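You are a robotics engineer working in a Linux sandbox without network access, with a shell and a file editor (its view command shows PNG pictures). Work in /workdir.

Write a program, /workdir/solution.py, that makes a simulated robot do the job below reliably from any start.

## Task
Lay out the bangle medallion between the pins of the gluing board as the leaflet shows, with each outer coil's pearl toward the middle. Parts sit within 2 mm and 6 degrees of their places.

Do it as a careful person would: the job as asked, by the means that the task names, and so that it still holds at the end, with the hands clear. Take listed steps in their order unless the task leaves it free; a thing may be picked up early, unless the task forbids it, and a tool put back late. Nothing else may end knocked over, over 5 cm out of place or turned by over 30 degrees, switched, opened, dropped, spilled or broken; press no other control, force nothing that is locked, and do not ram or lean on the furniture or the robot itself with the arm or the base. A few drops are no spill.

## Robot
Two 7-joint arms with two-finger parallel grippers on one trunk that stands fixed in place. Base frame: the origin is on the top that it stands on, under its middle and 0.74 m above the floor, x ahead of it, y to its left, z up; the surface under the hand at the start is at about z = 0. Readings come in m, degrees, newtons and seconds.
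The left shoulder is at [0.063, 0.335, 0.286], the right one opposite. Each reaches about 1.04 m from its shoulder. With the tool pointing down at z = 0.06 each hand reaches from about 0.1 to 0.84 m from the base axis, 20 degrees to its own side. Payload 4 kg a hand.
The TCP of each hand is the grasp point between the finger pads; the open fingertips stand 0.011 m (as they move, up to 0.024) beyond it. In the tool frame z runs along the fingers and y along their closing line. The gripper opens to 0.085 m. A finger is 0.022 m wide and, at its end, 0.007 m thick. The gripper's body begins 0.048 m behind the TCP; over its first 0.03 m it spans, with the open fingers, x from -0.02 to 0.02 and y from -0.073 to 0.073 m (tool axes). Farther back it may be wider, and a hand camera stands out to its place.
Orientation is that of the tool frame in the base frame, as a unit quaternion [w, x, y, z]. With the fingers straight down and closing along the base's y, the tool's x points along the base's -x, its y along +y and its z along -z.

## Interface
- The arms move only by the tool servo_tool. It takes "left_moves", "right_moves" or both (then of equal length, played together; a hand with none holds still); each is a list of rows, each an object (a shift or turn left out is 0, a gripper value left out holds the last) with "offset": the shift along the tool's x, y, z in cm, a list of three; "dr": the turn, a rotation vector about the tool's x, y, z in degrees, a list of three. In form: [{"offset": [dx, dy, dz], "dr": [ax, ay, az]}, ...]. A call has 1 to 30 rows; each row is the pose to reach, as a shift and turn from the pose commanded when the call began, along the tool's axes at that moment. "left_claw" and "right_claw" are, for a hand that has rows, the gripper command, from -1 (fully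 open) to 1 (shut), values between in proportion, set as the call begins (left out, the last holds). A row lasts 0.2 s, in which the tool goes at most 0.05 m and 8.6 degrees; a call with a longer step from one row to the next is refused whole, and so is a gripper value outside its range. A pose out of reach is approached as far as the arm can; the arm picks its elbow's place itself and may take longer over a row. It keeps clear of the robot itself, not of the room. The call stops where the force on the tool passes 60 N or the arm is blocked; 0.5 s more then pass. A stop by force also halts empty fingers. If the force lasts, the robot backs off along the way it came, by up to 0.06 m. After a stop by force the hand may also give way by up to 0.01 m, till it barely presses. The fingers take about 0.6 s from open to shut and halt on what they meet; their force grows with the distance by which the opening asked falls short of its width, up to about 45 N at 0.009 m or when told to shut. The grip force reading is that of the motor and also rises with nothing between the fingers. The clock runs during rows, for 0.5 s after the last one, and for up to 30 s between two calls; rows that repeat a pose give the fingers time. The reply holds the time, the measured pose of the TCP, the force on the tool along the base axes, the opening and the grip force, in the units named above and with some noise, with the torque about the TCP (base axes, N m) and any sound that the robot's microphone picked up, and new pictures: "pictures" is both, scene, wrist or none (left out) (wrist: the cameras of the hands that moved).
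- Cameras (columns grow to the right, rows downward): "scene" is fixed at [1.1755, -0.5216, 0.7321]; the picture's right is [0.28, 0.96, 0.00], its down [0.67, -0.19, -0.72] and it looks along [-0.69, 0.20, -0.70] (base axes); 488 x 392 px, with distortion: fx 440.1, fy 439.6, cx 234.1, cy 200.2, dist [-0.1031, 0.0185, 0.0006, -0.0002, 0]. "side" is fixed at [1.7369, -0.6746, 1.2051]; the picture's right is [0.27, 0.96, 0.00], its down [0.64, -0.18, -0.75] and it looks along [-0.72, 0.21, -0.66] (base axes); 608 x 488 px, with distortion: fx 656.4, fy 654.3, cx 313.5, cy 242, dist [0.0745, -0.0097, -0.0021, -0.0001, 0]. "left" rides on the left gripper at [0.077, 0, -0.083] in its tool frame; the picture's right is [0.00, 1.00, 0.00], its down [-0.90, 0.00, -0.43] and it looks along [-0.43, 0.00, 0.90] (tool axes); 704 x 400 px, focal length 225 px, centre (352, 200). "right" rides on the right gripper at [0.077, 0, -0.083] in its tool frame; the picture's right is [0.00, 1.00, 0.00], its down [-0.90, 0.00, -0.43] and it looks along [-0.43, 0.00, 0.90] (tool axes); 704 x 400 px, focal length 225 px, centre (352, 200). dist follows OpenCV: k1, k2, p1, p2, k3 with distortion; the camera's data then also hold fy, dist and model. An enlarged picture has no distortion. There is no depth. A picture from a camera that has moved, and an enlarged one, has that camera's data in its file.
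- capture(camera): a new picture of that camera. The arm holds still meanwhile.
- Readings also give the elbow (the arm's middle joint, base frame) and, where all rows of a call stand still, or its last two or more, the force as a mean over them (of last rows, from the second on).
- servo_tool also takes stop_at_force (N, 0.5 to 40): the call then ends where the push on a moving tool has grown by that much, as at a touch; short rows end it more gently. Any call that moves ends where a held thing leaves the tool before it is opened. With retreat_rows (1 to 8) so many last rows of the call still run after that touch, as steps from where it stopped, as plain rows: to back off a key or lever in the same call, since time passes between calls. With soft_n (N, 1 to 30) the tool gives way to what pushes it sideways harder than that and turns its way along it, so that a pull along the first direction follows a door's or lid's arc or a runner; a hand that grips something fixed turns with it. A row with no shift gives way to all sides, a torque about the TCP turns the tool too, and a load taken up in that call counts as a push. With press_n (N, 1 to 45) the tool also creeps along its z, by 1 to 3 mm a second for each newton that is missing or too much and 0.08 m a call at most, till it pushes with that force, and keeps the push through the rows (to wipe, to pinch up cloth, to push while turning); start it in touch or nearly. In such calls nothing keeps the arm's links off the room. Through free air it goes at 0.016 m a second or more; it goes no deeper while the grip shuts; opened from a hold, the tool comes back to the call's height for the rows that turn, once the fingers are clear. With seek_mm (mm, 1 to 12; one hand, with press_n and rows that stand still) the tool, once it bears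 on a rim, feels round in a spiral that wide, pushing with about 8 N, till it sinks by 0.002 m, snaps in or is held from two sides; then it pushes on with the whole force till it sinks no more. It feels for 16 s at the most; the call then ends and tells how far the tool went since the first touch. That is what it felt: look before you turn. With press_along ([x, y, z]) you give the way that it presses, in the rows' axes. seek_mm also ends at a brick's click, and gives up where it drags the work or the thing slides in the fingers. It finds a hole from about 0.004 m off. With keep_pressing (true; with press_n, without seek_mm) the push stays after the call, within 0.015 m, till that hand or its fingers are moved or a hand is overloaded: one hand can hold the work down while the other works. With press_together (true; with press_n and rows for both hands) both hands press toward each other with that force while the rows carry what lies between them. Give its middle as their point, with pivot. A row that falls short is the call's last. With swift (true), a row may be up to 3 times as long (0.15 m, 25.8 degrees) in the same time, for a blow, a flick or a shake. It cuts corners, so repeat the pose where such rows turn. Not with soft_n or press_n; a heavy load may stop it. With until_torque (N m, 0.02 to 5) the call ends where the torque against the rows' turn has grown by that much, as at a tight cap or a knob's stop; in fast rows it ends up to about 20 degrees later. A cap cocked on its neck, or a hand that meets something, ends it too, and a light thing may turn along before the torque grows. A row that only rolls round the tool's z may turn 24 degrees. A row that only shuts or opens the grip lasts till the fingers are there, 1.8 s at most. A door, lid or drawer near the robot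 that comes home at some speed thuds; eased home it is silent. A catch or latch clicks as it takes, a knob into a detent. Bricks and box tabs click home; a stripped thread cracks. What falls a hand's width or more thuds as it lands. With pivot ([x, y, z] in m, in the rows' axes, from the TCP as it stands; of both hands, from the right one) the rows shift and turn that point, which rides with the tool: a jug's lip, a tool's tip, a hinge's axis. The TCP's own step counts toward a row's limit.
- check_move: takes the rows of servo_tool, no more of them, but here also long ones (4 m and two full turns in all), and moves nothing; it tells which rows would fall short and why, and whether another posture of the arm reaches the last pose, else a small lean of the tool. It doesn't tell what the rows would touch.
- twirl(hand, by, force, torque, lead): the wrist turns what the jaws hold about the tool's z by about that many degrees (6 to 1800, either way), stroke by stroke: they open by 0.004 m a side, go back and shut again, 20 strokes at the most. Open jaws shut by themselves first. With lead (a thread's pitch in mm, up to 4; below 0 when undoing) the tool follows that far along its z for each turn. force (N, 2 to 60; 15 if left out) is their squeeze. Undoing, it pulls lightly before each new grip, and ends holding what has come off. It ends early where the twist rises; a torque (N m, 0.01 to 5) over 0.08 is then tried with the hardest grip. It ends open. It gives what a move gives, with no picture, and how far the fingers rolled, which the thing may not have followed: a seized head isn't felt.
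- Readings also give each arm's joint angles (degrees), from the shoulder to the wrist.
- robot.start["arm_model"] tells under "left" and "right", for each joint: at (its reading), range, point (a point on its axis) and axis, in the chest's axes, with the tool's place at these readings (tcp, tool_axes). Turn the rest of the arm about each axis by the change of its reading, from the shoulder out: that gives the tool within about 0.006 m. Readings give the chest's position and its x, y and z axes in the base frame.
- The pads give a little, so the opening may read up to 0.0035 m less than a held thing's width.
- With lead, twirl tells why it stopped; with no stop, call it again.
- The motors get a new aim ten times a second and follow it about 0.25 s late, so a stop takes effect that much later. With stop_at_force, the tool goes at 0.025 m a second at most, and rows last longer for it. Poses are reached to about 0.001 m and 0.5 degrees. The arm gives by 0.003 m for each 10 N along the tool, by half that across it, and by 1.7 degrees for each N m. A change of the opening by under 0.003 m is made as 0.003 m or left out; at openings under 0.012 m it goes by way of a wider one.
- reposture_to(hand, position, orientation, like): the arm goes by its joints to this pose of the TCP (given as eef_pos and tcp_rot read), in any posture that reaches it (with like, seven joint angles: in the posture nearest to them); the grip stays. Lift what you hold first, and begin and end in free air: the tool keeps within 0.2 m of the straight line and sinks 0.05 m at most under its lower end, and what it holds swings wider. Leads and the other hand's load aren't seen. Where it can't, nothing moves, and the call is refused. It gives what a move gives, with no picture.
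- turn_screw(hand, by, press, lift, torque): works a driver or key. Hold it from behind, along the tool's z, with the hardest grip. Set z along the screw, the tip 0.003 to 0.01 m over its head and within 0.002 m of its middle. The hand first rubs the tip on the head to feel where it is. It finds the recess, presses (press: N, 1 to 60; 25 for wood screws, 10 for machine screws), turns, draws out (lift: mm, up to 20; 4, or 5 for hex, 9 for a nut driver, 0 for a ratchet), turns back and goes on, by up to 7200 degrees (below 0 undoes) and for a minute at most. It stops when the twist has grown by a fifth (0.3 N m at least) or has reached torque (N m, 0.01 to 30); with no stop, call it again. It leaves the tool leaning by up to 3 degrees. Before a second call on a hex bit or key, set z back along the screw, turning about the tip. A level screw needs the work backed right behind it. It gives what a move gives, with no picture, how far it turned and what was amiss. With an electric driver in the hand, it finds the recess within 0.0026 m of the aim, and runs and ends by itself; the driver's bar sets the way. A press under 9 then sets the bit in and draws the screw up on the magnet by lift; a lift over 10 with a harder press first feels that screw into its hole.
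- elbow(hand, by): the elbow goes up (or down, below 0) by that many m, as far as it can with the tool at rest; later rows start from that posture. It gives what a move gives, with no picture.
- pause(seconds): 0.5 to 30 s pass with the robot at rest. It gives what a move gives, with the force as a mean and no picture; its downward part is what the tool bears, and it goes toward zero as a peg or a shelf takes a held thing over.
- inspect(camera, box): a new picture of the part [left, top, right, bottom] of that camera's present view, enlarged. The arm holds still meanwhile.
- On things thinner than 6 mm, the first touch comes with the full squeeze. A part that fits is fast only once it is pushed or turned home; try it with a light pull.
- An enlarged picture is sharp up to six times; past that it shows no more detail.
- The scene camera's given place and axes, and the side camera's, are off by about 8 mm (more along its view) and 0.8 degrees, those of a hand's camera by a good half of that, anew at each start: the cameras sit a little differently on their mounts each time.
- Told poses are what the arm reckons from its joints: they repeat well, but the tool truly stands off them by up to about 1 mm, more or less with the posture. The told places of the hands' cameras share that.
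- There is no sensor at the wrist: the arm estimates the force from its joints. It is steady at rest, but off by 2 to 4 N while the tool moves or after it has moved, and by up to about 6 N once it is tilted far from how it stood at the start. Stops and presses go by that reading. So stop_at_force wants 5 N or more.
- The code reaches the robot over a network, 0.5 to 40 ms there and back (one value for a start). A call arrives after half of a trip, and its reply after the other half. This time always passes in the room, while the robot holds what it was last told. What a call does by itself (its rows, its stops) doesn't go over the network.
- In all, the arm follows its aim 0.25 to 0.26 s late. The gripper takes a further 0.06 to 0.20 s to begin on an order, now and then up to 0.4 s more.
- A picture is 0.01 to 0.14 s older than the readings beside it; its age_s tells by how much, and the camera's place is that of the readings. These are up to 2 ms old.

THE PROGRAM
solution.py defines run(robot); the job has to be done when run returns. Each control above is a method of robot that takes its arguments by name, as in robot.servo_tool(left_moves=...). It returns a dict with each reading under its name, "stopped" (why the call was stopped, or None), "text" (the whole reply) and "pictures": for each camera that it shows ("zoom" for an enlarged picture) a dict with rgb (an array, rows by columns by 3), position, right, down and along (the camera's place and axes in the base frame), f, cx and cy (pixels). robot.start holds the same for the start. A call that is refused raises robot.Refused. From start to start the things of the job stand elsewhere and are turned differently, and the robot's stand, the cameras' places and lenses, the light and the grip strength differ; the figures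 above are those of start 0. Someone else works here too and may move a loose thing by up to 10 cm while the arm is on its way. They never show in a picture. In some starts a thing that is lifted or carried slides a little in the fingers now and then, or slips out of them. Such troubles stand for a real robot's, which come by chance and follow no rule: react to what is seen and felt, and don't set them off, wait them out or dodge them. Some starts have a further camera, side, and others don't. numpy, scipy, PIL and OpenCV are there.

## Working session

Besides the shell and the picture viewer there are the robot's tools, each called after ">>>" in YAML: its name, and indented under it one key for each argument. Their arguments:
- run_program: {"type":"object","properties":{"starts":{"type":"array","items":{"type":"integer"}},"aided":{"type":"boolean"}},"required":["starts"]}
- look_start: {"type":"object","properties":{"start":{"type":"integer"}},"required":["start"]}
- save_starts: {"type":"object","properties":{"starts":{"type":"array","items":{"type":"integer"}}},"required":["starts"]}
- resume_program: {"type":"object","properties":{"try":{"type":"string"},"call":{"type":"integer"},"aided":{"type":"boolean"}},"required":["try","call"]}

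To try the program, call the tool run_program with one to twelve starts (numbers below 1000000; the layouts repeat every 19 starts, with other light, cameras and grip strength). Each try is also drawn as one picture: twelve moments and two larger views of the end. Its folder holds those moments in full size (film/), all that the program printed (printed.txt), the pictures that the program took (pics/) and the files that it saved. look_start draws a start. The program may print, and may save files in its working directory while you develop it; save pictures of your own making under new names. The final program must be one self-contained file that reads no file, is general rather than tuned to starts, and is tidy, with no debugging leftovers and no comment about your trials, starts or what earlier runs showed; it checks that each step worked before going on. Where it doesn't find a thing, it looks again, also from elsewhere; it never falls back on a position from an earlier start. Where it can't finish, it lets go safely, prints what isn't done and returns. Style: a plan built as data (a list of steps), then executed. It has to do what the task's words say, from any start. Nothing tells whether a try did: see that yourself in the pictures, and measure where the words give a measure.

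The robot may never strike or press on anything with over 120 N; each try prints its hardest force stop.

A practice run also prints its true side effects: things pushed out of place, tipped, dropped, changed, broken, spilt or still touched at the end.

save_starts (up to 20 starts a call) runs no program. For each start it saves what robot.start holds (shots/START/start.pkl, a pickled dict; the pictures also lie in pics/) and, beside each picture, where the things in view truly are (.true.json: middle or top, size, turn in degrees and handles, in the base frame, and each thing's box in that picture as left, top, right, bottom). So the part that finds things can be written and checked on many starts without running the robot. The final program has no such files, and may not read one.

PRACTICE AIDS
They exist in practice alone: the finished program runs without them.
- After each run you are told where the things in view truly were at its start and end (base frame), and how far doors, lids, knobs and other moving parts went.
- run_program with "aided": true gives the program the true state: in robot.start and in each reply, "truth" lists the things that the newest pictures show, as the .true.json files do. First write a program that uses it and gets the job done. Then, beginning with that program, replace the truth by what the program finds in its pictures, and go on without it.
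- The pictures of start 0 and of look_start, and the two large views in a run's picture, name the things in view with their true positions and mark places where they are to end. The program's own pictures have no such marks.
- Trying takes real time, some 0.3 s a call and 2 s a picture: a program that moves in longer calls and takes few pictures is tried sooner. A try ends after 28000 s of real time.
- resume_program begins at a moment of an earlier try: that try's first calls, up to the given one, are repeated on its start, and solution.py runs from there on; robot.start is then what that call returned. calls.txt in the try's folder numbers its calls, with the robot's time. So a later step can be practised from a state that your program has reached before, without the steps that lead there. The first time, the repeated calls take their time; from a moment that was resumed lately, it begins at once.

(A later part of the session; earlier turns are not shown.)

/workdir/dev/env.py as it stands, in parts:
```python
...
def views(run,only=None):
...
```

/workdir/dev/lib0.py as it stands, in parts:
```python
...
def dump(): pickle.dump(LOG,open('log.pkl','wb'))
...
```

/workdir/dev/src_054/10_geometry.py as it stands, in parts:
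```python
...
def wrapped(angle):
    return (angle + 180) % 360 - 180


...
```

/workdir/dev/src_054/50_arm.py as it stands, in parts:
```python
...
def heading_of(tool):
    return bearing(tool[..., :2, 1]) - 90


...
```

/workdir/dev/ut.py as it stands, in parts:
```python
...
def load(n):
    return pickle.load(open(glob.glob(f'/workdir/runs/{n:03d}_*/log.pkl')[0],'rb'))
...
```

```bash
cd /workdir; cat dev/x13.py; cat dev/hook.py; cat dev/env.py; cat dev/t104.py; ls runs | tail -30
```

```text
def setup(robot):
    job = Job(robot); arm = job.arm = Arm(robot, 'right')
    arm.mount, arm.cast = pose((-1.42, -0.48, -4.64), (-0.15, -0.19, -0.08)), np.array([0, -0.03, 0.03])
    arm.home = np.array([-10, 17, 6, 82, -2, 78, -88.])
    job.board = level((496.7, -450.4, 18), -135.02); job.laid = list(PLAN[:11]); job.leaflet = (level((404, -650, 0), 42), 2)
    job.loose = [Part(BANGLE, job.board @ PLAN[11].seat, True), Part(PEARL, level((418, -340, 12)), True), Part(RING, level((310, -395, 0))), Part(POMPOM, level((220, -449, 0)))]
    job.stands = [level((418, -340, 0))]
    job.look_over_board()
    return job


def tell(job):
    B = [t for t in _things() if t['name'] == 'gluing board']
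    b = 1000 * np.array(B[0]['centre']) if B else origin(job.board)
    return 'board %s ' % b[:2].round() + ' '.join('%s/%s' % ((1000 * np.array(t['centre']) - b + [0, 0, 16]).round().astype(int), t['tilt']) for t in _things() if t['name'] == 'thin bangle' and length(1000 * np.array(t['centre']) - b) < 40)


def run(robot):
    job = setup(robot); free = job.lift_bangle; so = job.arm.set_opening
    job.arm.set_opening = lambda o: (so(o), print('  op %.1f -> %.1f/%.0f' % (o, job.arm.opening, job.arm.reading('gripper_force')), end=''))
    def logged(step, part):
        m = part.frame; d = origin(m - job.board @ step.seat)
        print(tell(job), '| seen', d.round(1), 'lean %.1f low side %.0f' % (lean_of(m), bearing(m[:3, 2])), 'push %.0f' % bearing(-d + 25 * m[:3, 2])); free(step, part)
    job.free_bangle = logged
    job.work(PLAN[11], LAYING[:4]); print(tell(job))


# ---- development hooks (not part of the final program)
import pickle as _pickle, time as _time, sys as _sys, traceback as _tb
_LOG=[]; _TXT=[]; _J=[None]; _STEP=['']; _TRUTH=[None]; _QUIET=[0]; _SETTLE=[]
_NAMES={'centre piece':'pink centre piece','coil':'pearl coil','bangle':'thin bangle','pearl':'loose pearl','hanging ring':'hanging ring','pompom':'tight pompom'}
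class _Proxy:
    def __init__(s,r): s._r=r; s.n=0
    def __getattr__(s,k):
        f=getattr(s._r,k)
        if k=='elbow':
            def g(**kw):
                a=_J[0].arm; t0,e0,T0=a.reply['time'],a.reading('elbow'),a.tool; s.n+=1; r=f(**kw); sd=kw['hand']
                _say('    elbow',(1000*e0).round(),'->',(1000*np.array(r[sd+'_elbow'])).round(),'dt %.1f'%(r['time']-t0),'tool moved',(1000*np.array(r[sd+'_eef_pos'])-origin(T0)).round(1),r['stopped'],'q',np.round(r[sd+'_joint angles'])); return r
            return g
        if k in ('servo_tool','inspect','capture'):
            def g(**kw):
                s.n+=1; r=f(**kw)
                if k!='servo_tool': _TRUTH[0]=r.get('truth')
                return r
            return g
        return f
def _say(*a): _TXT.append(' '.join(str(x) for x in a))
def _six(T): return np.r_[origin(T),turn_of(T)].round(2)
def _hd(a,T): return 'p%s h%.0f tw%.0f lean%.0f wr%.0f'%(origin(T).round(1),wrapped(heading_of(T)),a.twist_of(T),lean_of(T),length(a.wrist_of(T)))
def _things():
    t=_TRUTH[0]
    return (t.get('things',[]) if isinstance(t,dict) else t) or []
def _vs(kind,fr):
    c=[t for t in _things() if t['name']==_NAMES[kind.name] or (kind is PEARL and 'pearl' in t['name'] and 'coil' not in t['name'] and 'stand' not in t['name'])]
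    if not c: return ''
    t=min(c,key=lambda t:length(1000*np.array(t['centre'])-origin(fr)))
    return 'TRUTH d%s z%.0f'%((origin(fr)[:2]-1000*np.array(t['centre'][:2])).round(1),origin(fr)[2]-1000*t['foot_top_z'][0])+(' dyaw %.1f'%wrapped(yaw_of(fr)-180-t['yaw']) if kind is COIL else '')+(' tilt %s'%t['tilt'] if t['tilt'] else '')
_look=Arm.look
def _logged(self,centre=None,radius=0.0):
    v=_look(self,centre,radius); f=_sys._getframe(1); j=_J[0]
    if f.f_code.co_name=='behold': f=f.f_back
    v.index=len(_LOG)
    _LOG.append(dict(tag=f.f_code.co_name,step=_STEP[0],told=v.told,focal=v.focal,middle=v.middle,mount=v.mount,cast=self.cast,png=cv2.imencode('.jpg',v.rgb,[1,90])[1],tool=self.tool,opening=self.opening,centre=centre,side=self.side,time=self.reply['time'],q=self.reading('joint angles'),board=j and j.board,fits=[],held=j and j.held and j.held.frame,truth=_things()))
    _say('  view',v.index,f.f_code.co_name,'c%d t%.0f'%(self.robot.n,self.reply['time']),_hd(self,self.tool),'q',self.reading('joint angles').round().astype(int),'F',self.reading('wrist_force'),'op %.1f/%.0f'%(self.opening,self.reading('gripper_force')))
    return v
Arm.look=_logged
_locate=locate
def locate(view,kind,guess,*a,**k):
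    r=_locate(view,kind,guess,*a,**k)
    _LOG[view.index]['fits'].append(dict(kind=kind.name,guess=guess,frame=r and r.frame,share=r and r.share))
    if r or not _QUIET[0]: _say('    locate',kind.name,*(('at',origin(r.frame).round(1),'yaw %.1f lean %.1f'%(yaw_of(r.frame),lean_of(r.frame)),'moved',origin(r.frame-guess).round(1),'%.1f'%wrapped(yaw_of(r.frame)-yaw_of(guess)),'share %.2f/%d'%(r.share,r.count),_vs(kind,r.frame)) if r else ('NONE',)))
    return r
_fit=fit
def fit(*a):
    r=_fit(*a)
    if _sys._getframe(1).f_code.co_name=='check_board': _say('    board',origin(r.frame).round(2),'%.2f'%yaw_of(r.frame),'share %.2f/%d'%(r.share,r.count))
    return r
_refit=refit_board
def refit_board(*a):
    r=_refit(*a); _say('    refit',origin(r.frame).round(2),'%.2f'%yaw_of(r.frame),'share %.2f/%d'%(r.share,r.count)); return r
def _wrap(cls,name,after,quiet=0):
    f=getattr(cls,name)
    def g(self,*a,**k):
        t=_time.process_time(); _QUIET[0]+=quiet
        try: r=f(self,*a,**k)
        except Setback as e: _say('!!',name,e); raise
        finally: _QUIET[0]-=quiet
        after(self,r,a,_time.process_time()-t); return r
    g.__name__=name; setattr(cls,name,g)
_wrap(Job,'choose_grip',lambda j,r,a,t:_say('  grip',_hd(j.arm,r[0]),'op',r[1],'held',origin(inverse(r[0])@a[1].frame).round(1),'cpu %.1f'%t))
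_wrap(Job,'make_out',lambda j,r,a,t:_say('    made out',r and _six(r.frame),'cpu %.1f'%t),1)
_wrap(Job,'check_hold',lambda j,r,a,t:_say('    held',origin(j.held.frame).round(1)))
_wrap(Job,'calibrate',lambda j,r,a,t:_say('mount',_six(j.arm.mount),'board',origin(j.board).round(2),'%.2f'%yaw_of(j.board),'cast',j.arm.cast))
_wrap(Job,'survey',lambda j,r,a,t:_say('survey cpu %.1f'%t,' '.join('%s(%d,%d,%d)'%(p.kind.name[:2],*origin(p.frame).round()) for p in j.loose),'leaflet',j.leaflet and (_six(j.leaflet[0]).round().tolist(),round(j.leaflet[1])),'rests',len(j.rests)))
_wrap(Job,'recover',lambda j,r,a,t:_say('  recovered'))
_wrap(Job,'pick',lambda j,r,a,t:_say('    picked op %.1f/%.0f'%(j.arm.opening,j.arm.reading('gripper_force')),origin(j.held.frame).round(1)))
_wrap(Job,'place',lambda j,r,a,t:None)
_wrap(Job,'find',lambda j,r,a,t:None)
_wrap(Arm,'lower',lambda m,r,a,t:_say('    lower',r,'err',origin(m.tool-a[0]).round(1),'F',m.reading('wrist_force')))
_follow=Arm.follow
def _fl(self,poses,opening=None,**o):
    before=self.tool; r=_follow(self,poses,opening,**o)
    _SETTLE.append((before,poses[-1],self.tool,len(poses),_sys._getframe(2).f_code.co_name,self.reading('joint angles')))
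    if not r: _say('    STOPPED',self.reply['stopped'],_hd(self,self.tool),'goal',_hd(self,poses[-1]),'q',self.reading('joint angles').round(),'F',self.reading('wrist_force'))
    return r
Arm.follow=_fl
_seated=seated
def seated(step,board,frame,*al):
    r=_seated(step,board,frame,*al); m=inverse(board@step.seat)@frame; _say('  seated',step.name,r,origin(m).round(1),'lean %.1f'%lean_of(m),'yaw %.1f'%yaw_of(m) if step.keyed else ''); return r
_work=Job.work
def _l(self,step,strict):
    _STEP[0]=step.name; _say('==',step.name); return _work(self,step,strict)
Job.work=_l
_review=Job.review
def _r(self):
    _STEP[0]='review'; _say('== review'); return _review(self)
Job.review=_r
_init=Job.__init__
def _i(self,*a): _J[0]=self; _init(self,*a)
Job.__init__=_i
_run=run
def run(robot):
    np.set_printoptions(precision=2,suppress=True,linewidth=250)
    t=_time.time(); del _LOG[:],_TXT[:],_SETTLE[:]
    try: _run(_Proxy(robot))
    except Exception: _say(_tb.format_exc()); print(_tb.format_exc()[-600:])
    finally:
        _pickle.dump(_LOG,open('views.pkl','wb')); _pickle.dump(_SETTLE,open('moves.pkl','wb')); open('trace.txt','w').write('\n'.join(_TXT)+'\n'); print('real %.0f s, %d pictures'%(_time.time()-t,len(_LOG)))
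import sys,time,pickle,json,glob
for _f in sorted(glob.glob('/workdir/src/*.py')): exec(compile(open(_f).read(),_f,'exec'))
from ut import load,sheet
np.set_printoptions(precision=2,suppress=True,linewidth=170)
def six(T): return np.r_[origin(T),turn_of(T)]
def overlay(view,curves,frame,col=(0,255,255),im=None):
    im=view.rgb.copy() if im is None else im
    for c in curves:
        P=apply(frame,c.points); P=P+c.swell*unit(np.cross(c.tangents@frame[:3,:3].T,origin(view.camera)-P))
        for u in view.pixels(P): cv2.circle(im,tuple(int(x) for x in np.rint(u*8)),8,col,-1,cv2.LINE_AA,3)
    return im
def views(run,only=None):
    d='/workdir/runs/'+run
    out=[]
    fs=sorted((f for f in glob.glob(d+'/pics/*.png') if not f.split('/')[-1].startswith('000')),key=lambda f:int(f.split('/')[-1].split('_')[0]))
    E=pickle.load(open(d+'/views.pkl','rb'))
    if len(fs)!=len(E): print('pics',len(fs),'views',len(E))
    for n,e in enumerate(E):
        if only and not only(n,e): out.append(None); continue
        t=e['told']; v=View(dict(rgb=cv2.imread(fs[n])[...,::-1] if len(fs)==len(E) else cv2.imdecode(e['png'],1),position=origin(t)/1000,right=t[:3,0],down=t[:3,1],along=t[:3,2],f=e['focal'][0],cx=e['middle'][0],cy=e['middle'][1]),e['mount'],e['cast'])
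        v.e=e; v.tag=e['tag']; out.append(v)
    return out
def truth(s):
    T={}
    for f in sorted(glob.glob(f'/workdir/shots/{s%19}/pics/*.true.json')):
        for t in json.load(open(f))['things']: T[(t['name'],tuple(t['centre']))]=t
    return [(t['name'],1000*np.array(t['centre']),t['yaw']) for t in T.values()]
from env import *
def pic(f):
    j=json.load(open(f[:-4]+'.json')); return View(dict(j,rgb=cv2.imread(f)[...,::-1]))
d='/workdir/runs/055_start110'
fs=sorted(glob.glob(d+'/pics/*.png'),key=lambda f:int(f.split('/')[-1].split('_')[0]))
T={int(l.split()[0]):float(l.split()[1]) for l in open(d+'/calls.txt') if l.split()[0].isdigit()}
out=[]
for f in fs[4:]:
    n=int(f.split('/')[-1].split('_')[0]); v=pic(f)
    if 'zoom' in f and T.get(n,0)>300: out.append('%d:%.0f:f%.0f'%(n,T.get(n,0),v.focal[0]))
print(' '.join(out[:135]))
054_start100
054_start101
054_start102
054_start103
054_start104
054_start105
054_start106
054_start91
054_start96
054_start97
054_start98
054_start99
055_start107
055_start108
055_start109
055_start110
055_start111
055_start112
055_start113
055_start114
055_start117
055_start119
055_start122
055_start123
056_start110
057_start110
058_start110
059_start110
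060_start110
061_start110
```

```bash
cd /workdir; cat src/00_head.py src/10_geometry.py src/20_view.py src/40_board.py src/50_arm.py
```

```text
"""Lay out the bangle medallion between the pins of the gluing board.

Lengths are in mm and angles in degrees. Poses are 4 x 4 matrices in the base frame.
One arm does the job, guided by the camera on its hand: it finds the board, calibrates
the camera on it, surveys the table and then works through PLAN, part by part.
"""
from dataclasses import dataclass, replace
from itertools import islice

import cv2
import numpy as np
from scipy import ndimage, optimize
from scipy.spatial.transform import Rotation


class Setback(Exception):
    """An attempt went wrong in a way that another attempt may put right."""


# ---------------------------------------------------------------- geometry

X, Y, Z = np.eye(3)
inverse = np.linalg.inv


def pose(position=(0, 0, 0), turn=(0, 0, 0)):
    """Poses from positions and rotation vectors; leading axes broadcast."""
    position, turn = np.broadcast_arrays(np.asarray(position, float), np.asarray(turn, float))
    result = np.zeros(position.shape[:-1] + (4, 4))
    rotation = Rotation.from_rotvec(np.radians(turn).reshape(-1, 3)).as_matrix()
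    result[..., :3, :3] = rotation.reshape(position.shape + (3,))
    result[..., :3, 3] = position
    result[..., 3, 3] = 1
    return result


def about(axis, angle):
    return pose(turn=np.multiply.outer(angle, axis))


def level(position, yaw=0.0):
    return pose(position, np.multiply.outer(yaw, Z))


def raised(frame, height):
    return pose(np.multiply.outer(height, Z)) @ frame


def origin(frame):
    return frame[..., :3, 3]


def turn_of(frame):
    return Rotation.from_matrix(frame[..., :3, :3]).as_rotvec(degrees=True)


def yaw_of(frame):
    return bearing(frame[..., :2, 0])


def lean_of(frame):
    return np.degrees(np.arccos(np.clip(np.abs(frame[..., 2, 2]), 0, 1)))


def apply(frame, points):
    return np.asarray(points, float) @ np.swapaxes(frame[..., :3, :3], -1, -2) + frame[..., None, :3, 3]


def bearing(vector):
    return np.degrees(np.arctan2(vector[..., 1], vector[..., 0]))


def toward(angle):
    angle = np.radians(angle)
    return np.stack([np.cos(angle), np.sin(angle), 0 * angle], -1)


def wrapped(angle):
    return (angle + 180) % 360 - 180


def length(vector):
    return np.linalg.norm(vector, axis=-1)


def unit(vector):
    return vector / length(vector)[..., None]


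def apart(first, second):
    """Level distance between two poses."""
    return length(origin(first)[..., :2] - origin(second)[..., :2])


def lattice(*axes):
    return np.stack(np.meshgrid(*axes, indexing="ij"), -1).reshape(-1, len(axes)).astype(float)


# ---------------------------------------------------------------- pictures

# A tone is a weighted sum of the logarithms of red, green and blue.
BRIGHT = (1 / 3, 1 / 3, 1 / 3)
WARM = (1, 0, -1)
PINK = (1, -2, 1)
GREEN = (-1, 1, 0)
RED = (1, -1, 0)
BROWN = (2 / 3, -1 / 3, -4 / 3)


class View:
    """A picture with its camera: mount is its true pose in its told one, cast its colour cast."""

    def __init__(self, picture, mount=np.eye(4), cast=0.0):
        self.rgb = np.ascontiguousarray(picture["rgb"], np.uint8)
        axes = np.array([picture["right"], picture["down"], picture["along"]], float).T
        self.told = pose(1000 * np.array(picture["position"]), Rotation.from_matrix(axes).as_rotvec(degrees=True))
        self.mount = mount
        self.focal = np.array([picture["f"], picture.get("fy", picture["f"])])
        self.middle = np.array([picture["cx"], picture["cy"]])
        self.distortion = picture.get("dist", (0, 0))[:2]
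        self.logs = cv2.GaussianBlur(np.log(self.rgb + np.float32(10)), (0, 0), 0.7) - np.float32(cast)

    @property
    def camera(self):
        return self.told @ self.mount

    def pixels(self, points):
        seen = apply(inverse(self.camera), points)
        flat = seen[..., :2] / np.maximum(seen[..., 2:], 1e-3)
        square = np.minimum((flat ** 2).sum(-1, keepdims=True), 1.5)
        flat = flat * (1 + self.distortion[0] * square + self.distortion[1] * square ** 2)
        return np.clip(flat * self.focal + self.middle, -1e4, 1e4)

    def rays(self, pixels):
        flat = (pixels - self.middle) / self.focal
        return unit(np.column_stack([flat, np.ones(len(pixels))]) @ self.camera[:3, :3].T)

    def grain(self, point):
        """What one pixel measures at that point."""
        return max((point - origin(self.camera)) @ self.camera[:3, 2], 20.0) / self.focal[0]

    def colours(self, points, blur=0.0):
        """Log colours at an array of points of shape (rows, columns, 3); NaN outside the picture."""
        logs = cv2.GaussianBlur(self.logs, (0, 0), blur) if blur > 0.7 else self.logs
        where = self.pixels(points).astype(np.float32)
        return cv2.remap(logs, where, None, cv2.INTER_LINEAR, borderValue=(np.nan,) * 3)


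class Chart:
    """A view redrawn as a square map of the xy plane of a frame."""

    def __init__(self, view, frame, half, step):
        self.frame, self.step, self.count = frame, step, int(half / step)
        ticks = np.arange(-self.count, self.count + 1) * step
        self.points = apply(frame, lattice(ticks, ticks, [0])).reshape(len(ticks), len(ticks), 3)
        logs = view.colours(self.points, 0.4 * step / view.grain(origin(frame)))
        self.seen = np.isfinite(logs).all(-1)
        fill = np.median(logs[self.seen], 0) if self.seen.any() else 0
        self.logs = np.where(self.seen[..., None], logs, fill).astype(np.float32)

    def tone(self, weights):
        return self.logs @ np.float32(weights)

    def band(self, image, inner, outer, weight=np.ones_like):
        """The mean of the image over a ring about each cell, weighted by a function of the angle round it."""
        reach = int(outer / self.step) + 1
        rows, columns = np.ogrid[-reach:reach + 1, -reach:reach + 1]
        radius = np.hypot(rows, columns) * self.step
        kernel = np.clip(np.minimum(radius - inner if inner else np.inf, outer - radius) / self.step + 0.5, 0, 1)
        kernel = kernel * weight(np.arctan2(columns, rows)) / kernel.sum()
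        return cv2.filter2D(np.float32(image), -1, np.float32(kernel))

    def roundness(self, inner, outer):
        """How far the lines in a ring about each cell run round that cell; 1 at best."""
        bright = self.tone(BRIGHT)
        slope = (cv2.Sobel(bright, -1, 0, 1) + 1j * cv2.Sobel(bright, -1, 1, 0)) / (8 * self.step)
        lines = slope ** 2 / (np.abs(slope) ** 2 + 0.03 ** 2)
        return (self.band(lines.real, inner, outer, lambda angle: np.cos(2 * angle))
                + self.band(lines.imag, inner, outer, lambda angle: np.sin(2 * angle)))

    def peaks(self, score, spacing, least):
        """The cells of the local maxima of a score, best first."""
        top = ndimage.maximum_filter(score, 2 * int(spacing / self.step) + 1)
        cells = np.argwhere((score == top) & (score > least) & self.seen)
        return cells[np.argsort(-score[tuple(cells.T)])]

    def read(self, image, cells):
        cells = np.clip(np.rint(cells).astype(int), 0, 2 * self.count)
        return image[cells[..., 0], cells[..., 1]]

    def frame_at(self, cell, yaw=0.0):
        return self.frame @ level(np.append((np.asarray(cell) - self.count) * self.step, 0), yaw)


# ---------------------------------------------------------------- the board

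# The board's frame lies in the middle of its top, with x toward the post.
BOARD_HEIGHT = 18.0
BOARD_HALF = np.array([130.0, 80.0])
CREAM = np.array([0.12, 0.05, -0.17])    # its log colour, less the brightness
SLOT_ANGLES = np.arange(8) * 45.0
SLOTS = 49.1 * toward(SLOT_ANGLES)
POST = np.array([88.93, 0, 0])
NEST = np.array([-85.6, 0, 0])
THICK_PINS = 38.5 * toward(SLOT_ANGLES + 22.5)
THIN_PINS = np.vstack([63.95 * toward(SLOT_ANGLES + 9.75), 63.95 * toward(SLOT_ANGLES - 9.75),
                       NEST + 21.45 * toward(np.array([70, 110, 180, 250, 290.0]))])
# Rows of x, y, radius and height.
PINS = np.array([(*pin[:2], *size) for pins, size in (
    (THICK_PINS, (4.2, 10.5)), (THICK_PINS, (3.2, 13)), (THIN_PINS, (1.6, 5.5)), ([POST], (16, 5.5))) for pin in pins])
PRINTED_CIRCLES = [(np.zeros(3), 33.4), (POST, 23.9), (NEST, 19.9), *((slot, 14.9) for slot in SLOTS)]


def board_curves(view, board, taken):
    """The printed circles and the post's foot but for the seats taken, and the edges seen against the table."""
    def free(centre):
        return all(apart(pose(centre), seat) > 5 for seat in taken)

    curves = [circle(radius, int(2.2 * radius), centre, contrast=0.06, ground=(0.12, 0.58))
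              for centre, radius in PRINTED_CIRCLES if free(centre)]
    eye = origin(inverse(board) @ view.camera)
    if free(POST):
        facing = bearing(eye - POST) + np.linspace(-80, 80, 24)
        curves.append(Curve(POST + 16 * toward(facing), toward(facing + 90), BROWN, 0.2, 1, blur=0.4))
    for quarter in range(4):
        outward, along = toward(90.0 * quarter), toward(90.0 * quarter + 90)
        distance, half = np.roll(BOARD_HALF, quarter)
        if eye @ outward < distance - 5:
            points = distance * outward + np.outer(np.arange(8 - half, half - 7, 4), along)
            curves.append(Curve(points, np.tile(along, (len(points), 1)), WARM, 0.08, 1, -0.35, (-0.3, 0.58), 0.8))
    return curves


def likeness(samples, pattern):
    samples = samples - samples.mean(-1, keepdims=True)
    return samples @ unit(pattern - pattern.mean()) / (length(samples) + 1e-3)


def spot_board(view, around, half, step):
    """How well the best place for the board matches the view (1 at best), and that rough pose."""
    chart = Chart(view, level([*around[:2], BOARD_HEIGHT]), half, step)
    spots = lattice(np.arange(-146, 147, 4), np.arange(-94, 95, 4), [0])
    inside = (np.abs(spots[:, :2]) < BOARD_HALF).all(1)
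    brown = (length(spots - POST) < 16) | (length(spots[:, None] - THICK_PINS).min(1) < 4.5)
    warm, bright, dusky = chart.tone(WARM), chart.tone(BRIGHT), chart.tone(BROWN)
    yaws = np.arange(0, 360, step)
    offsets = apply(about(Z, yaws), spots - POST)[..., :2] / step
    best = (0.0, chart.frame)
    for cell in chart.peaks(chart.band(dusky, 0, 13) - chart.band(dusky, 21, 30), 15, 0.2)[:20]:
        scores = (likeness(chart.read(warm, cell + offsets), inside + 1.5 * brown)
                  - likeness(chart.read(bright, cell + offsets[:, inside]), 1.0 * brown[inside])) / 2
        if scores.max() > best[0]:
            best = (scores.max(), chart.frame_at(cell, yaws[scores.argmax()]) @ pose(-POST))
    return best


def refit_board(view, guess, taken=()):
    """The board's pose in a view, from a guess that may be off by a finger's width."""
    curves, shifts = board_curves(view, guess, taken), lattice([-8, 0, 8], [-8, 0, 8], [0])
    return best_fit(fit([view], curves, start, (10, 8, 1.5, 5), (5, 3, 2, 1.2, 0.8)) for start in guess @ pose(shifts))


def solve_mount(sightings):
    """The camera's mount and the board's pose that best agree with pairs of (told camera, board in camera)."""
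    marks = lattice([-60, 60], [-40, 40], [0])
    first = sightings[0][0] @ sightings[0][1]

    def unpack(values):
        return pose(values[:3], values[3:6]), level(values[6:9], values[9])

    def misses(values):
        mount, board = unpack(values)
        seen = [apply(told @ mount @ board_seen, marks) - apply(board, marks) for told, board_seen in sightings]
        return np.concatenate([np.ravel(seen), values[:3] / 8, values[3:6], [values[8] - BOARD_HEIGHT]])

    answer = optimize.least_squares(misses, [0] * 6 + [*origin(first), yaw_of(first)], loss="soft_l1")
    return unpack(answer.x)


# ---------------------------------------------------------------- the arm

WIDEST = 85.0
PAD_HALF = 11.0
LENS = np.array([77.0, 0, -83])      # the camera's place in the tool frame
WRIST = np.array([0, 0, -309.5])
WRIST_RANGE = (251.0, 722.0)         # from the shoulder
UPPER_ARM, FOREARM = 420.8, 314.5
MOST_BEND = 113.0                    # of the wrist
TWIST_RANGE = (30.0, 322.0)          # heading less the arm's bearing; the last joint's stops lie outside it
ELBOW_ROOM = 90.0                    # how far the elbow may stand beside the arm's upright plane
PICTURE = np.array([704, 400])
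LOOK_HEIGHT = 330.0                  # above all that stands on the table
SQUEEZES = (3.0, 6.5)                # how far the opening asked falls short of a width: at first, and for a weak grip


def tool_pose(position, heading, tilt=0.0):
    """Fingers down and the camera looking toward the heading; a tilt above 0 swings the fingers that way."""
    return level(position, heading) @ about(Y, 180 - np.asarray(tilt, float))


def heading_of(tool):
    return bearing(tool[..., :2, 1]) - 90


def fingertip(opening):
    """How far the fingertips stand beyond the TCP; they swing on links 57 mm long."""
    return np.sqrt(57.15 ** 2 - (opening / 2 - 5.3) ** 2) - 32.4


class Arm:
    def __init__(self, robot, side):
        self.robot, self.side, self.reply = robot, side, robot.start
        self.creep = []         # the camera's told places since that reply; they show how the arm has crept
        shoulder = np.array(robot.start["arm_model"][side]["point"][1])
        self.shoulder = 1000 * (shoulder + robot.start["chest position"])
        self.mount, self.cast = np.eye(4), 0.0
        self.aim = self.tool    # the commanded pose, drawn a little toward the measured one after each move
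        self.trail = []         # the last poses that the tool has passed
        self.home = None        # the joint angles of an easy posture high over the board
        self.squeeze = SQUEEZES[0]

    def reading(self, name):
        return np.array(self.reply[f"{self.side}_{name}"], float)

    @property
    def tool(self):
        turn = Rotation.from_quat(np.roll(self.reading("tcp_rot"), -1)).as_rotvec(degrees=True)
        return pose(1000 * self.reading("eef_pos") + (self.creep[-1] - self.creep[0] if self.creep else 0), turn)

    @property
    def opening(self):
        return 1000 * float(self.reading("opening"))

    @property
    def holds(self):
        return self.reading("gripper_force") > 2

    def wrist_of(self, tool):
        return origin(tool @ pose(WRIST)) - self.shoulder

    def twist_of(self, tool):
        return (heading_of(tool) - bearing(self.wrist_of(tool))) % 360

    def bend_of(self, tool):
        """How far the fingers point inward from the line of the forearm, with the elbow up."""
        wrist, fingers = self.wrist_of(tool), tool[..., :3, 2]
        cosine = (length(wrist) ** 2 + FOREARM ** 2 - UPPER_ARM ** 2) / (2 * length(wrist) * FOREARM)
        forearm = np.arctan2(length(wrist[..., :2]), -wrist[..., 2]) - np.arccos(np.clip(cosine, -1, 1))
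        return np.degrees(forearm - np.arctan2((fingers * toward(bearing(wrist))).sum(-1), -fingers[..., 2]))

    def tool_at(self, joints):
        """The tool's pose at these joint angles."""
        model = {name: np.array(value) for name, value in self.robot.start["arm_model"][self.side].items()}
        frame = pose(1000 * np.array(self.robot.start["chest position"]))
        for turn, point, axis in zip(joints - model["at"], 1000 * model["point"], model["axis"]):
            frame = frame @ pose(point, turn * axis) @ pose(-point)
        return frame @ pose(1000 * model["tcp"], turn_of(model["tool_axes"].T))

    def spans(self, tool):
        wrist = self.wrist_of(tool)
        return (length(wrist) > WRIST_RANGE[0]) & (length(wrist) < WRIST_RANGE[1]) & (length(wrist[..., :2]) > 200)

    def strain(self, tool):
        """How awkward the poses are for the arm; infinite for those out of its reach."""
        twist, bend, stretch = self.twist_of(tool), self.bend_of(tool), length(self.wrist_of(tool))
        cost = (((twist - 180) / 110) ** 6 + (lean_of(tool) / 12) ** 2 + np.maximum(-bend, 0)
                + np.maximum(WRIST_RANGE[0] + 37 - stretch, 0) / 6 + np.maximum(stretch - WRIST_RANGE[1] + 30, 0) / 6)
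        reached = self.spans(tool) & (twist > TWIST_RANGE[0]) & (twist < TWIST_RANGE[1]) & (bend < MOST_BEND)
        return np.where(reached, cost, np.inf)

    def path(self, start, goal, pace):
        """Poses in a line from start to goal, turning the way round that the last joint allows."""
        swing = self.twist_of(goal) - self.twist_of(start) + wrapped(
            bearing(self.wrist_of(goal)) - bearing(self.wrist_of(start)))
        leans = [inverse(level(origin(end), heading_of(end))) @ end for end in (start, goal)]
        shift, bend = origin(goal - start), turn_of(inverse(leans[0]) @ leans[1])
        count = int(max(length(shift) / pace, (abs(swing) + length(bend)) / 8)) + 1
        share = np.arange(1, count + 1) / count
        return (level(origin(start) + np.outer(share, shift), heading_of(start) + share * swing)
                @ leans[0] @ pose(turn=np.outer(share, bend)))

    def rows(self, poses):
        steps = inverse(self.aim) @ poses
        return {f"{self.side}_moves": [{"offset": (offset / 10).tolist(), "dr": turn.tolist()}
                                       for offset, turn in zip(origin(steps), turn_of(steps))]}

    def follow(self, poses, opening=None, **options):
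        """Run through the poses; False if something stopped the arm."""
        if opening is not None:
            options[f"{self.side}_claw"] = float(np.clip(1 - 2 * opening / WIDEST, -1, 1))
        for part in np.array_split(poses, len(poses) // 24 + 1):
            self.reply, self.creep = self.robot.servo_tool(**self.rows(part), **options), []
            passed = part[:length(origin(part - self.tool)).argmin() + 1]
            self.trail = [*self.trail, *passed][-5:]
            error = inverse(part[-1]) @ self.tool
            if self.reply["stopped"] or length(origin(error)) > 6:
                self.aim = self.tool
                return False
            self.aim = part[-1] @ pose(0.35 * origin(error), 0.35 * turn_of(error))
        return True

    def move(self, goal, pace=40.0, **options):
        if not self.follow(self.path(self.aim, goal, pace), **options):
            raise Setback(f"the arm stopped short ({self.reply['stopped'] or 'out of reach'})")

    def sweep(self, goal, pace=40.0, **options):
        """Move through free air in stages. A turn of the hand swings the elbow out toward the walls: raise it again."""
        poses = self.path(self.aim, goal, pace)
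        for stage in np.array_split(poses, len(poses) // 13 + 1):
            self.move(stage[-1], pace, **options)
            elbow = 1000 * self.reading("elbow") - self.shoulder
            if abs(elbow @ toward(bearing(self.wrist_of(self.tool)) + 90)) > ELBOW_ROOM:
                self.reply = self.robot.elbow(hand=self.side, by=0.15)

    def lift(self, height):
        if origin(self.tool)[2] < height - 2:
            self.move(raised(self.tool, height - origin(self.tool)[2]), pace=15)

    def park(self):
        self.lift(LOOK_HEIGHT)
        out = (origin(self.tool) - self.shoulder) * [1, 1, 0]
        self.move(pose(290 * unit(out) - out) @ self.tool)

    def straighten(self):
        """If the wrist has bent over to its other side, where it can't turn as planned, go up and back to home."""
        if self.reading("joint angles")[5] > 0:
            return
        for _ in range(10):
            if origin(self.tool)[2] < LOOK_HEIGHT - 20:
                self.follow(self.path(self.aim, raised(self.aim, LOOK_HEIGHT - origin(self.aim)[2]), 15))
        self.lift(LOOK_HEIGHT - 20)
        # On the way the fingers pass through the line of the forearm, so the arm is folded to keep them off the walls.
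        folded = np.array([self.home[0], 5, self.home[2], 115, 0, 15, self.home[6]])
        for goal in (folded, self.home):
            start = self.reading("joint angles")
            way = np.linspace(start, goal, int(np.abs(goal - start).sum() / 4) + 2)[1:]
            self.aim = self.tool
            self.follow(np.array([self.tool_at(joints) for joints in way]))

    def lower(self, goal):
        """Go gently to a pose below; False if the hand met something on the way."""
        if origin(self.tool - goal)[2] > 20:
            self.move(raised(goal, 16), pace=15)
        if self.follow(self.path(self.aim, goal, 4), stop_at_force=7):
            self.settle(goal)
        return length(origin(self.tool - goal)) < 2

    def settle(self, goal):
        """Work off the small error that a move leaves, as long as nothing pushes back; whether the tool is near."""
        for _ in range(6):
            error = origin(self.tool - goal)
            if (length(error[:2]) < 0.45 and abs(error[2]) < 0.7) or length(self.reading("wrist_force")) > 7:
                break
            self.move(goal)
        return apart(self.tool, goal) < 0.8

    def set_opening(self, opening):
        self.follow(np.array([self.aim] * 4), opening)

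    def grasp(self, width, force):
        """Shut the fingers on a thing of that width, and further if they press with less than that force."""
        self.set_opening(width - self.squeeze)
        if self.reading("gripper_force") < force:
            self.set_opening(width - SQUEEZES[1])
            if self.holds:
                self.squeeze = SQUEEZES[1]

    def look(self, centre=None, radius=0.0):
        """A picture from the hand, enlarged to show a ball about the centre if one is given."""
        if centre is None:
            picture = self.robot.capture(camera=self.side)["pictures"][self.side]
        else:
            seen = origin(inverse(self.tool @ pose(LENS, -25.5 * Y) @ about(Z, 90) @ self.mount) @ pose(centre))
            scale = 224.6 / max(seen[2], 20)
            half = PICTURE / 2 / np.clip(PICTURE[1] / 2 / (scale * radius), 1, 6)
            middle = np.clip(PICTURE / 2 + scale * seen[:2], half, PICTURE - half)
            box = [int(round(edge)) for edge in (*(middle - half), *(middle + half))]
            picture = self.robot.inspect(camera=self.side, box=box)["pictures"]["zoom"]
        self.creep.append(1000 * np.array(picture["position"]))
        return View({**picture, "position": origin(self.tool @ pose(LENS)) / 1000}, self.mount, self.cast)

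    def viewpoint(self, target, distance, heading, tilt=0.0, ahead=0.0):
        """The tool pose whose camera has the target at that distance, that many degrees ahead of the fingers' way."""
        sight = origin(about(Y, -np.asarray(ahead, float)) @ pose(np.multiply.outer(distance, Z)))
        return tool_pose(target, heading, tilt) @ pose(-LENS - sight)
```

```bash
cd /workdir; ls runs | sed 's/_start.*//' | uniq -c | tr '\n' ';'; echo; ls runs/*/views.pkl | wc -l; du -sh runs; for r in 056 057 058 059 060 061; do echo "--- $r"; cat runs/${r}_start110/printed.txt | cut -c1-260 | head -20; done; nproc; free -g | head -2
```

```text
      1 002;      1 003;      1 004;      1 005;      1 006;      1 007;      1 008;      1 009;      6 010;      1 011;      1 012;      1 013;      2 014;      4 015;      6 016;      1 017;     12 018;      1 019;     12 020;      8 021;      1 022;      1 023;      1 024;      1 025;      1 026;      1 027;      1 028;      8 029;     12 030;     12 031;      1 032;      1 033;      8 034;     12 035;      4 036;      1 037;      1 038;     12 039;      2 040;      2 041;      2 042;      4 043;      4 044;      1 045;      1 046;      1 047;      1 048;      1 049;      1 050;      1 051;      1 052;      6 053;     12 054;     12 055;      1 056;      1 057;      1 058;      1 059;      1 060;      1 061;
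130
14G	runs
--- 056
coil 2: the fingers closed on nothing.
coil 7: the arm stopped short (stopped in row 5 (right hand): the held thing left the tool; the commanded pose is now the measured one).
bangle 1: it doesn't lie on its seat yet.
The medallion is laid out.
real 459 s, 220 pictures
--- 057
board [ 496. -453.] [-4 -6 29]/11 [ 0 -1 21]/0 [-1  1 24]/0 | seen [-0.9  0.3 -3.1] lean 0.6 low side -152 push -32
bangle 3: it doesn't lie on its seat yet.
board [ 496. -453.] [-5 -6 29]/12 [ 0 -1 21]/0 [-1  1 24]/0 | seen [-4.5 -6.6  2.8] lean 12.0 low side 63 push 59
bangle 3: it doesn't lie on its seat yet.
board [ 498. -448.] [-3 -6 29]/12 [ 0 -1 21]/0 [ 0  1 24]/0 | seen [-3.5 -6.5  2.6] lean 11.8 low side 64 push 63
bangle 3: it doesn't lie on its seat yet.
board [ 500. -442.] [-2 -6 29]/12 [ 0  0 21]/0 [ 1  1 24]/0 | seen [-2.4 -6.3  2.6] lean 11.3 low side 65 push 68
bangle 3: it doesn't lie on its seat yet.
board [ 502. -437.] [-2 -5 29]/11 [ 0  0 21]/0 [ 1  1 24]/0
real 85 s, 51 pictures
--- 058
board [ 501. -442.] [-3 -5 29]/11 [ 0  0 21]/0 [ 0  2 24]/0 | seen [ 0.4  0.7 -3.3] lean 2.0 low side -133 push -128
bangle 3: it doesn't lie on its seat yet.
board [ 501. -442.] [-1  0 27]/0 [ 0  0 21]/0 [ 0  0 24]/0
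real 31 s, 20 pictures
--- 059
board [ 496. -453.] [-4 -6 29]/11 [ 0 -1 21]/0 [-1  1 24]/0 | seen [-0.9  0.4 -3.1] lean 0.6 low side -157 push -33
bangle 3: it doesn't lie on its seat yet.
board [ 496. -453.] [-5 -6 29]/12 [ 0 -1 21]/0 [-1  1 24]/0 | seen [-4.1 -6.3  2.8] lean 11.8 low side 62 push 59
  op 46.9 -> 47.2/0  op 36.9 -> 37.1/0board [ 496. -453.] [ 0  1 27]/0 [ 0 -1 21]/0 [-1  1 24]/0
real 30 s, 21 pictures
--- 060
board [ 501. -442.] [-3 -5 29]/11 [ 0  0 21]/0 [ 0  2 24]/0 | seen [-2.5 -5.8  2.3] lean 11.1 low side 70 push 68
  op 46.9 -> 47.2/0  op 36.9 -> 37.1/0board [ 501. -442.] [ 0  0 27]/0 [ 0  0 21]/0 [ 1  1 24]/0
real 16 s, 11 pictures
--- 061
board [ 496. -453.] [-2 -3 29]/8 [ 0  0 21]/0 [ 1  1 24]/0 | seen [ 1.2  0.8 -3.5] lean 0.6 low side -56 push -136
bangle 3: it doesn't lie on its seat yet.
bangle 3: no loose bangle is in sight.
bangle 3: no loose bangle is in sight.
bangle 3: no loose bangle is in sight.
bangle 3: no loose bangle is in sight.
bangle 3: no loose bangle is in sight.
bangle 3: no loose bangle is in sight.
bangle 3: no loose bangle is in sight.
bangle 3: no loose bangle is in sight.
bangle 3: no loose bangle is in sight.
bangle 3: no loose bangle is in sight.
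646, in run
    job.work(PLAN[11], LAYING[:4]); print(tell(job))
    ~~~~~~~~^^^^^^^^^^^^^^^^^^^^^^
  File "solution.py", line 1734, in _l
    _STEP[0]=step.name; _say('==',step.name); return _work(self,step,strict)
                                                     ~~~~~^^^^^^^^^^^^^^^^^^
  File "solution.py", line 1549, in work
    part = self.find(step)
2
               total        used        free      shared  buff/cache   available
Mem:               3           0           3           0           0           3
```

```bash
cd /workdir; cut -c1-220 runs/061_start110/trace.txt | head -70
```

```text
  view 0 look_down_at c2 t459 p[ 496.5 -382.6  100.7] h90 tw96 lean0 wr458 q [  5  33  17 105 -13  44 -71] F [-0.3 -1.4  0.6] op 85.0/0
    refit [ 495.71 -452.17   17.97] -135.00 share 0.83/182
== bangle 3
  view 1 look_down_at c4 t461 p[ 496.9 -443.3   91.2] h90 tw104 lean0 wr466 q [ -4  35  17 103 -14  44 -62] F [-0.3  0.1 -0.2] op 85.0/0
    locate bangle at [ 497.2 -451.3   21.8] yaw -135.0 lean 0.0 moved [ 0.5 -0.9 -3.4] -0.0 share 0.69/125 TRUTH d[1.2 1.7] z3
    locate bangle at [ 497.2 -451.3   21.9] yaw -0.0 lean 0.0 moved [ 0.5 -0.9 -6.1] -0.0 share 0.69/125 TRUTH d[0.2 0.7] z-0
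    made out None cpu 0.6
  view 2 survey c8 t468 p[ 427.5 -513.9  316.6] h-105 tw281 lean0 wr534 q [-38  15 -14  87   4  78  98] F [-1.4  0.  -0.2] op 85.0/0
  view 3 survey c9 t468 p[ 427.4 -513.9  316.6] h-105 tw281 lean0 wr534 q [-38  15 -14  87   4  78  98] F [-1.4  0.  -0.2] op 85.0/0
  view 4 survey c11 t469 p[ 524.7 -538.6  317.2] h-105 tw279 lean0 wr614 q [-32  29 -14  67   7  85  94] F [-1.  -0.2 -0.2] op 85.0/0
  view 5 survey c12 t469 p[ 524.7 -538.5  317. ] h-105 tw279 lean0 wr614 q [-32  29 -14  67   7  85  94] F [-1.  -0.2 -0.2] op 85.0/0
  view 6 survey c15 t475 p[ 563.7 -391.2  316.4] h75 tw81 lean0 wr612 q [  6  28  23  69 -11  85 -90] F [ 0.1 -1.9  0.2] op 85.0/0
  view 7 survey c16 t475 p[ 563.7 -391.1  316.5] h75 tw81 lean0 wr612 q [  6  28  23  69 -11  85 -90] F [ 0.1 -1.9  0.2] op 85.0/0
  view 8 survey c18 t476 p[ 467.6 -364.6  317.2] h75 tw79 lean0 wr532 q [ 12  14  23  89  -6  78 -94] F [ 0.4 -0.4  1. ] op 85.0/0
  view 9 survey c19 t476 p[ 467.7 -364.6  317.2] h75 tw79 lean0 wr532 q [ 12  14  23  89  -6  78 -94] F [ 0.4 -0.4  1. ] op 85.0/0
survey cpu 6.6 pe(418,-340,12) ba(494,-453,28) ha(311,-396,0) po(221,-450,0) leaflet ([404.0, -650.0, 0.0, 0.0, 0.0, 42.0], 2) rests 0
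  view 10 look_down_at c21 t484 p[ 496.  -446.6   94. ] h80 tw95 lean0 wr468 q [ -3  35  17 103 -14  44 -72] F [-1.1  0.5  1. ] op 85.0/0
    locate bangle at [ 497.2 -451.    22.3] yaw 0.0 lean 0.0 moved [ 2.8  2.4 -5.7] 0.0 share 0.71/127 TRUTH d[0.2 1. ] z0
    locate bangle at [ 497.2 -451.    22.3] yaw 0.0 lean 0.0 moved [ 2.8  2.4 -5.7] 0.0 share 0.71/127 TRUTH d[0.2 1. ] z0
    made out None cpu 0.6
  view 11 look_down_at c23 t488 p[ 495.8 -446.4   94.5] h80 tw94 lean0 wr468 q [ -3  35  17 103 -14  44 -72] F [-1.2  0.3  0.7] op 85.0/0
    locate bangle at [ 494.  -454.7   27.1] yaw -0.2 lean 0.0 moved [-0.5 -1.3 -0.9] -0.2 share 0.60/108 TRUTH d[-0.   1.3] z6 tilt 8
    locate bangle at [ 494.  -454.7   27.1] yaw -0.2 lean 0.0 moved [-0.5 -1.3 -0.9] -0.2 share 0.60/108 TRUTH d[-0.   1.3] z6 tilt 8
    made out [ 493.99 -454.73   27.12   -0.      0.     -0.22] cpu 0.6
  view 12 look_down_at c25 t490 p[ 494.8 -457.9   85.2] h80 tw96 lean0 wr467 q [ -6  36  17 103 -15  43 -70] F [-0.9 -0.6  1. ] op 85.0/0
  view 13 check_board c26 t490 p[ 494.7 -457.9   85.2] h80 tw96 lean0 wr467 q [ -6  36  17 103 -15  43 -70] F [-0.9 -0.6  1. ] op 85.0/0
    board [ 495.87 -452.1    18.12] -134.98 share 0.80/170
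    elbow [ 274. -485.  613.] -> [ 289. -416.  628.] dt 1.6 tool moved [0.1 0.1 0.1] None q [-19.  36.  -7. 103.   6.  42.  80.]
  view 14 look_down_at c30 t497 p[ 497.7 -446.3   85.1] h-110 tw264 lean0 wr466 q [-19  36  -7 103   6  42  80] F [-0.3  0.  -0.2] op 85.0/0
  view 15 check_board c31 t497 p[ 497.7 -446.3   85.1] h-110 tw264 lean0 wr466 q [-19  36  -7 103   6  42  80] F [-0.3  0.  -0.2] op 85.0/0
    board [ 495.77 -451.72   17.85] -134.99 share 0.84/189
  seated bangle 3 False [-1.4  0.3 -3.5] lean 0.6 
  view 16 check_board c33 t500 p[ 495.7 -452.2   83.2] h165 tw180 lean0 wr466 q [ -4  36  17 103 -15  43  15] F [-0.8 -2.1  0.1] op 36.0/0
    board [ 496.03 -451.7    17.66] -134.93 share 0.70/191
    STOPPED stopped in row 4 (right hand): the force on the tool changed by as much as was asked; the commanded pose now lies on the row's line, as far along as the tool got p[ 496.7 -450.9   46.8] h-136 tw239 lean0 wr46
    lower False err [-0.6  0.2  3.7] F [-0.1 -0.1  2.9]
  view 17 look_down_at c39 t507 p[ 498.3 -447.3   84.6] h-110 tw264 lean0 wr468 q [-20  36  -8 102   6  42  79] F [ 0.4 -0.8  0.7] op 85.3/0
  view 18 check_board c40 t507 p[ 498.4 -447.3   84.7] h-110 tw264 lean0 wr468 q [-20  36  -8 102   6  42  79] F [ 0.4 -0.8  0.7] op 85.3/0
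    board [ 495.96 -451.88   18.25] -134.99 share 0.86/192
    elbow [ 330. -294.  607.] -> [ 314. -337.  622.] dt 1.3 tool moved [0.  0.  0.2] None q [ -0.  37.  24. 104. -21.  44. -65.]
  view 19 look_down_at c44 t514 p[ 495.3 -456.7   85. ] h80 tw96 lean0 wr467 q [  0  37  24 104 -21  44 -65] F [-0.5 -0.7  0.9] op 85.3/0
  view 20 check_board c45 t514 p[ 495.2 -456.7   85. ] h80 tw96 lean0 wr467 q [  0  37  24 104 -21  44 -65] F [-0.5 -0.7  0.9] op 85.3/0
    board [ 495.83 -452.31   17.9 ] -134.98 share 0.80/170
  seated bangle 3 False [-1.3 -0.8 -3.3] lean 0.5 
  view 21 look_down_at c47 t515 p[ 496.5 -443.5   88.6] h90 tw104 lean0 wr466 q [  0  36  22 104 -18  44 -59] F [-1.4 -1.4 -0.4] op 85.3/0
    locate bangle at [ 496.3 -450.2   21.7] yaw -135.0 lean 0.5 moved [ 0.1  0.6 -0. ] 0.0 share 0.71/128 TRUTH d[0.3 0.8] z-0
    locate bangle at [ 496.3 -450.3   22.1] yaw -0.0 lean 0.0 moved [ 0.1  0.5 -5.9] -0.0 share 0.72/130 TRUTH d[0.3 0.7] z0
    made out None cpu 0.5
  view 22 survey c51 t522 p[ 427.9 -513.3  317.2] h-105 tw281 lean0 wr533 q [-33  14  -9  88   2  78  99] F [ 0.2 -0.4 -0.8] op 85.3/0
  view 23 survey c52 t522 p[ 427.9 -513.3  317.2] h-105 tw281 lean0 wr533 q [-33  14  -9  88   2  78  99] F [ 0.2 -0.4 -0.8] op 85.3/0
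  view 24 survey c54 t524 p[ 523.9 -539.8  316.3] h-105 tw278 lean0 wr612 q [-29  28  -8  68   4  84  96] F [-0.7 -0.9  0.3] op 85.3/0
  view 25 survey c55 t524 p[ 523.9 -539.8  316.3] h-105 tw278 lean0 wr612 q [-29  28  -8  68   4  84  96] F [-0.7 -0.9  0.3] op 85.3/0
  view 26 survey c58 t530 p[ 564.2 -390.9  317.4] h75 tw81 lean0 wr614 q [  8  29  27  69 -13  86 -88] F [-0.5 -1.7  0.8] op 85.3/0
  view 27 survey c59 t530 p[ 564.2 -390.9  317.4] h75 tw81 lean0 wr614 q [  8  29  27  69 -13  86 -88] F [-0.5 -1.7  0.8] op 85.3/0
  view 28 survey c61 t531 p[ 466.2 -364.6  316.6] h75 tw79 lean0 wr532 q [ 16  14  28  90  -6  78 -93] F [-1.5 -1.   0.6] op 85.3/0
  view 29 survey c62 t531 p[ 466.3 -364.6  316.6] h75 tw79 lean0 wr532 q [ 16  14  28  90  -6  78 -93] F [-1.5 -1.   0.6] op 85.3/0
survey cpu 6.3 pe(418,-340,12) ba(493,-452,28) ha(310,-396,0) po(221,-449,0) leaflet ([404.0, -650.0, 0.0, 0.0, 0.0, 42.0], 2) rests 0
  view 30 look_down_at c64 t539 p[ 494.7 -445.4   94.2] h80 tw94 lean0 wr466 q [  0  35  22 104 -18  45 -69] F [-0.7 -1.   0.6] op 85.3/0
    locate bangle at [ 496.3 -450.2   22.3] yaw -0.0 lean 0.0 moved [ 3.   2.1 -5.7] -0.0 share 0.71/128 TRUTH d[0.3 0.8] z0
    locate bangle at [ 496.3 -450.2   22.3] yaw -0.0 lean 0.0 moved [ 3.   2.1 -5.7] -0.0 share 0.71/128 TRUTH d[0.3 0.8] z0
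    made out None cpu 0.5
  view 31 look_down_at c66 t542 p[ 494.6 -445.4   94.3] h80 tw94 lean0 wr465 q [  0  35  22 104 -18  45 -68] F [-1.1 -0.3  0.9] op 85.3/0
    locate bangle at [ 496.1 -450.1   22.3] yaw 0.0 lean 0.0 moved [ 2.8  2.2 -5.7] 0.0 share 0.73/131 TRUTH d[0.1 0.9] z0
    locate bangle at [ 496.1 -450.1   22.3] yaw 0.0 lean 0.0 moved [ 2.8  2.2 -5.7] 0.0 share 0.73/131 TRUTH d[0.1 0.9] z0
    made out None cpu 0.6
!! find no loose bangle is in sight
  recovered
  view 32 look_down_at c70 t546 p[ 495.  -384.6   99.4] h90 tw97 lean0 wr457 q [  7  33  20 106 -16  44 -68] F [-1.  -1.2  0. ] op 85.3/0
    refit [ 495.73 -451.88   17.76] -135.02 share 0.82/183
  view 33 survey c74 t552 p[ 427.7 -512.3  317.1] h-105 tw281 lean0 wr533 q [-33  14  -8  88   2  78  99] F [0.5 0.  0.6] op 85.3/0
```

```bash
cd /workdir/dev; cat > t105.py <<'EOF'
from env import *
import os
out=[]
for f in sorted(glob.glob('/workdir/runs/*/views.pkl')):
    run=f.split('/')[-2]
    if int(run[:3])<18: continue
    try: E=pickle.load(open(f,'rb'))
    except Exception as e: print(run,e); continue
    idx=[n for n in range(len(E)-4) if E[n]['step'].startswith('bangle') and [E[n+k]['tag'] for k in range(4)]==['look_down_at','check_board','look_down_at','check_board'] and abs(wrapped(heading_of(E[n]['tool'])-heading_of(E[n+2]['tool'])))>120]
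    if not idx: continue
    aided=bool(E[idx[0]].get('truth'))
    print(run,len(idx),aided,end='; ')
    fs=sorted((g for g in glob.glob('/workdir/runs/'+run+'/pics/*.png') if not g.split('/')[-1].startswith('000')),key=lambda f:int(f.split('/')[-1].split('_')[0]))
    for n in idx:
        item=dict(run=run,n=n,step=E[n]['step'],views=[])
        for k in (0,2):
            e=E[n+k]; board=E[n+k+2]['board']
            item['views'].append(dict(file=fs[n+k] if len(fs)==len(E) else None,png=None if len(fs)==len(E) else e['png'],told=e['told'],focal=e['focal'],middle=e['middle'],mount=e['mount'],cast=e['cast'],board=board))
        item['truth']=E[n+3].get('truth'); out.append(item)
pickle.dump(out,open('bang.pkl','wb')); print(len(out))
EOF
python t105.py
```

```text
029_start0 6 True; 029_start22 6 True; 029_start41 6 True; 029_start43 4 True; 029_start46 6 True; 029_start48 6 True; 029_start56 8 True; 030_start39 8 True; 030_start40 4 True; 030_start42 8 True; 030_start44 5 True; 030_start45 6 True; 030_start47 7 True; 030_start49 4 True; 030_start50 4 True; 030_start51 6 True; 030_start52 6 True; 030_start53 8 True; 030_start54 10 True; 034_start0 8 True; 034_start2 4 True; 034_start47 6 True; 034_start52 8 True; 034_start61 4 True; 034_start62 9 True; 034_start63 6 True; 034_start65 6 True; 036_start76 6 True; 036_start79 8 True; 036_start81 6 True; 036_start82 6 True; Traceback (most recent call last):
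  File "/workdir/dev/t105.py", line 9, in <module>
    idx=[n for n in range(len(E)-4) if E[n]['step'].startswith('bangle') and [E[n+k]['tag'] for k in range(4)]==['look_down_at','check_board','look_down_at','check_board'] and abs(wrapped(heading_of(E[n]['tool'])-heading_of(E[n+2]['tool'])))>120]
                                       ^^^^^^^^^^^^^^^^^^^^^^^
AttributeError: 'dict' object has no attribute 'startswith'
```

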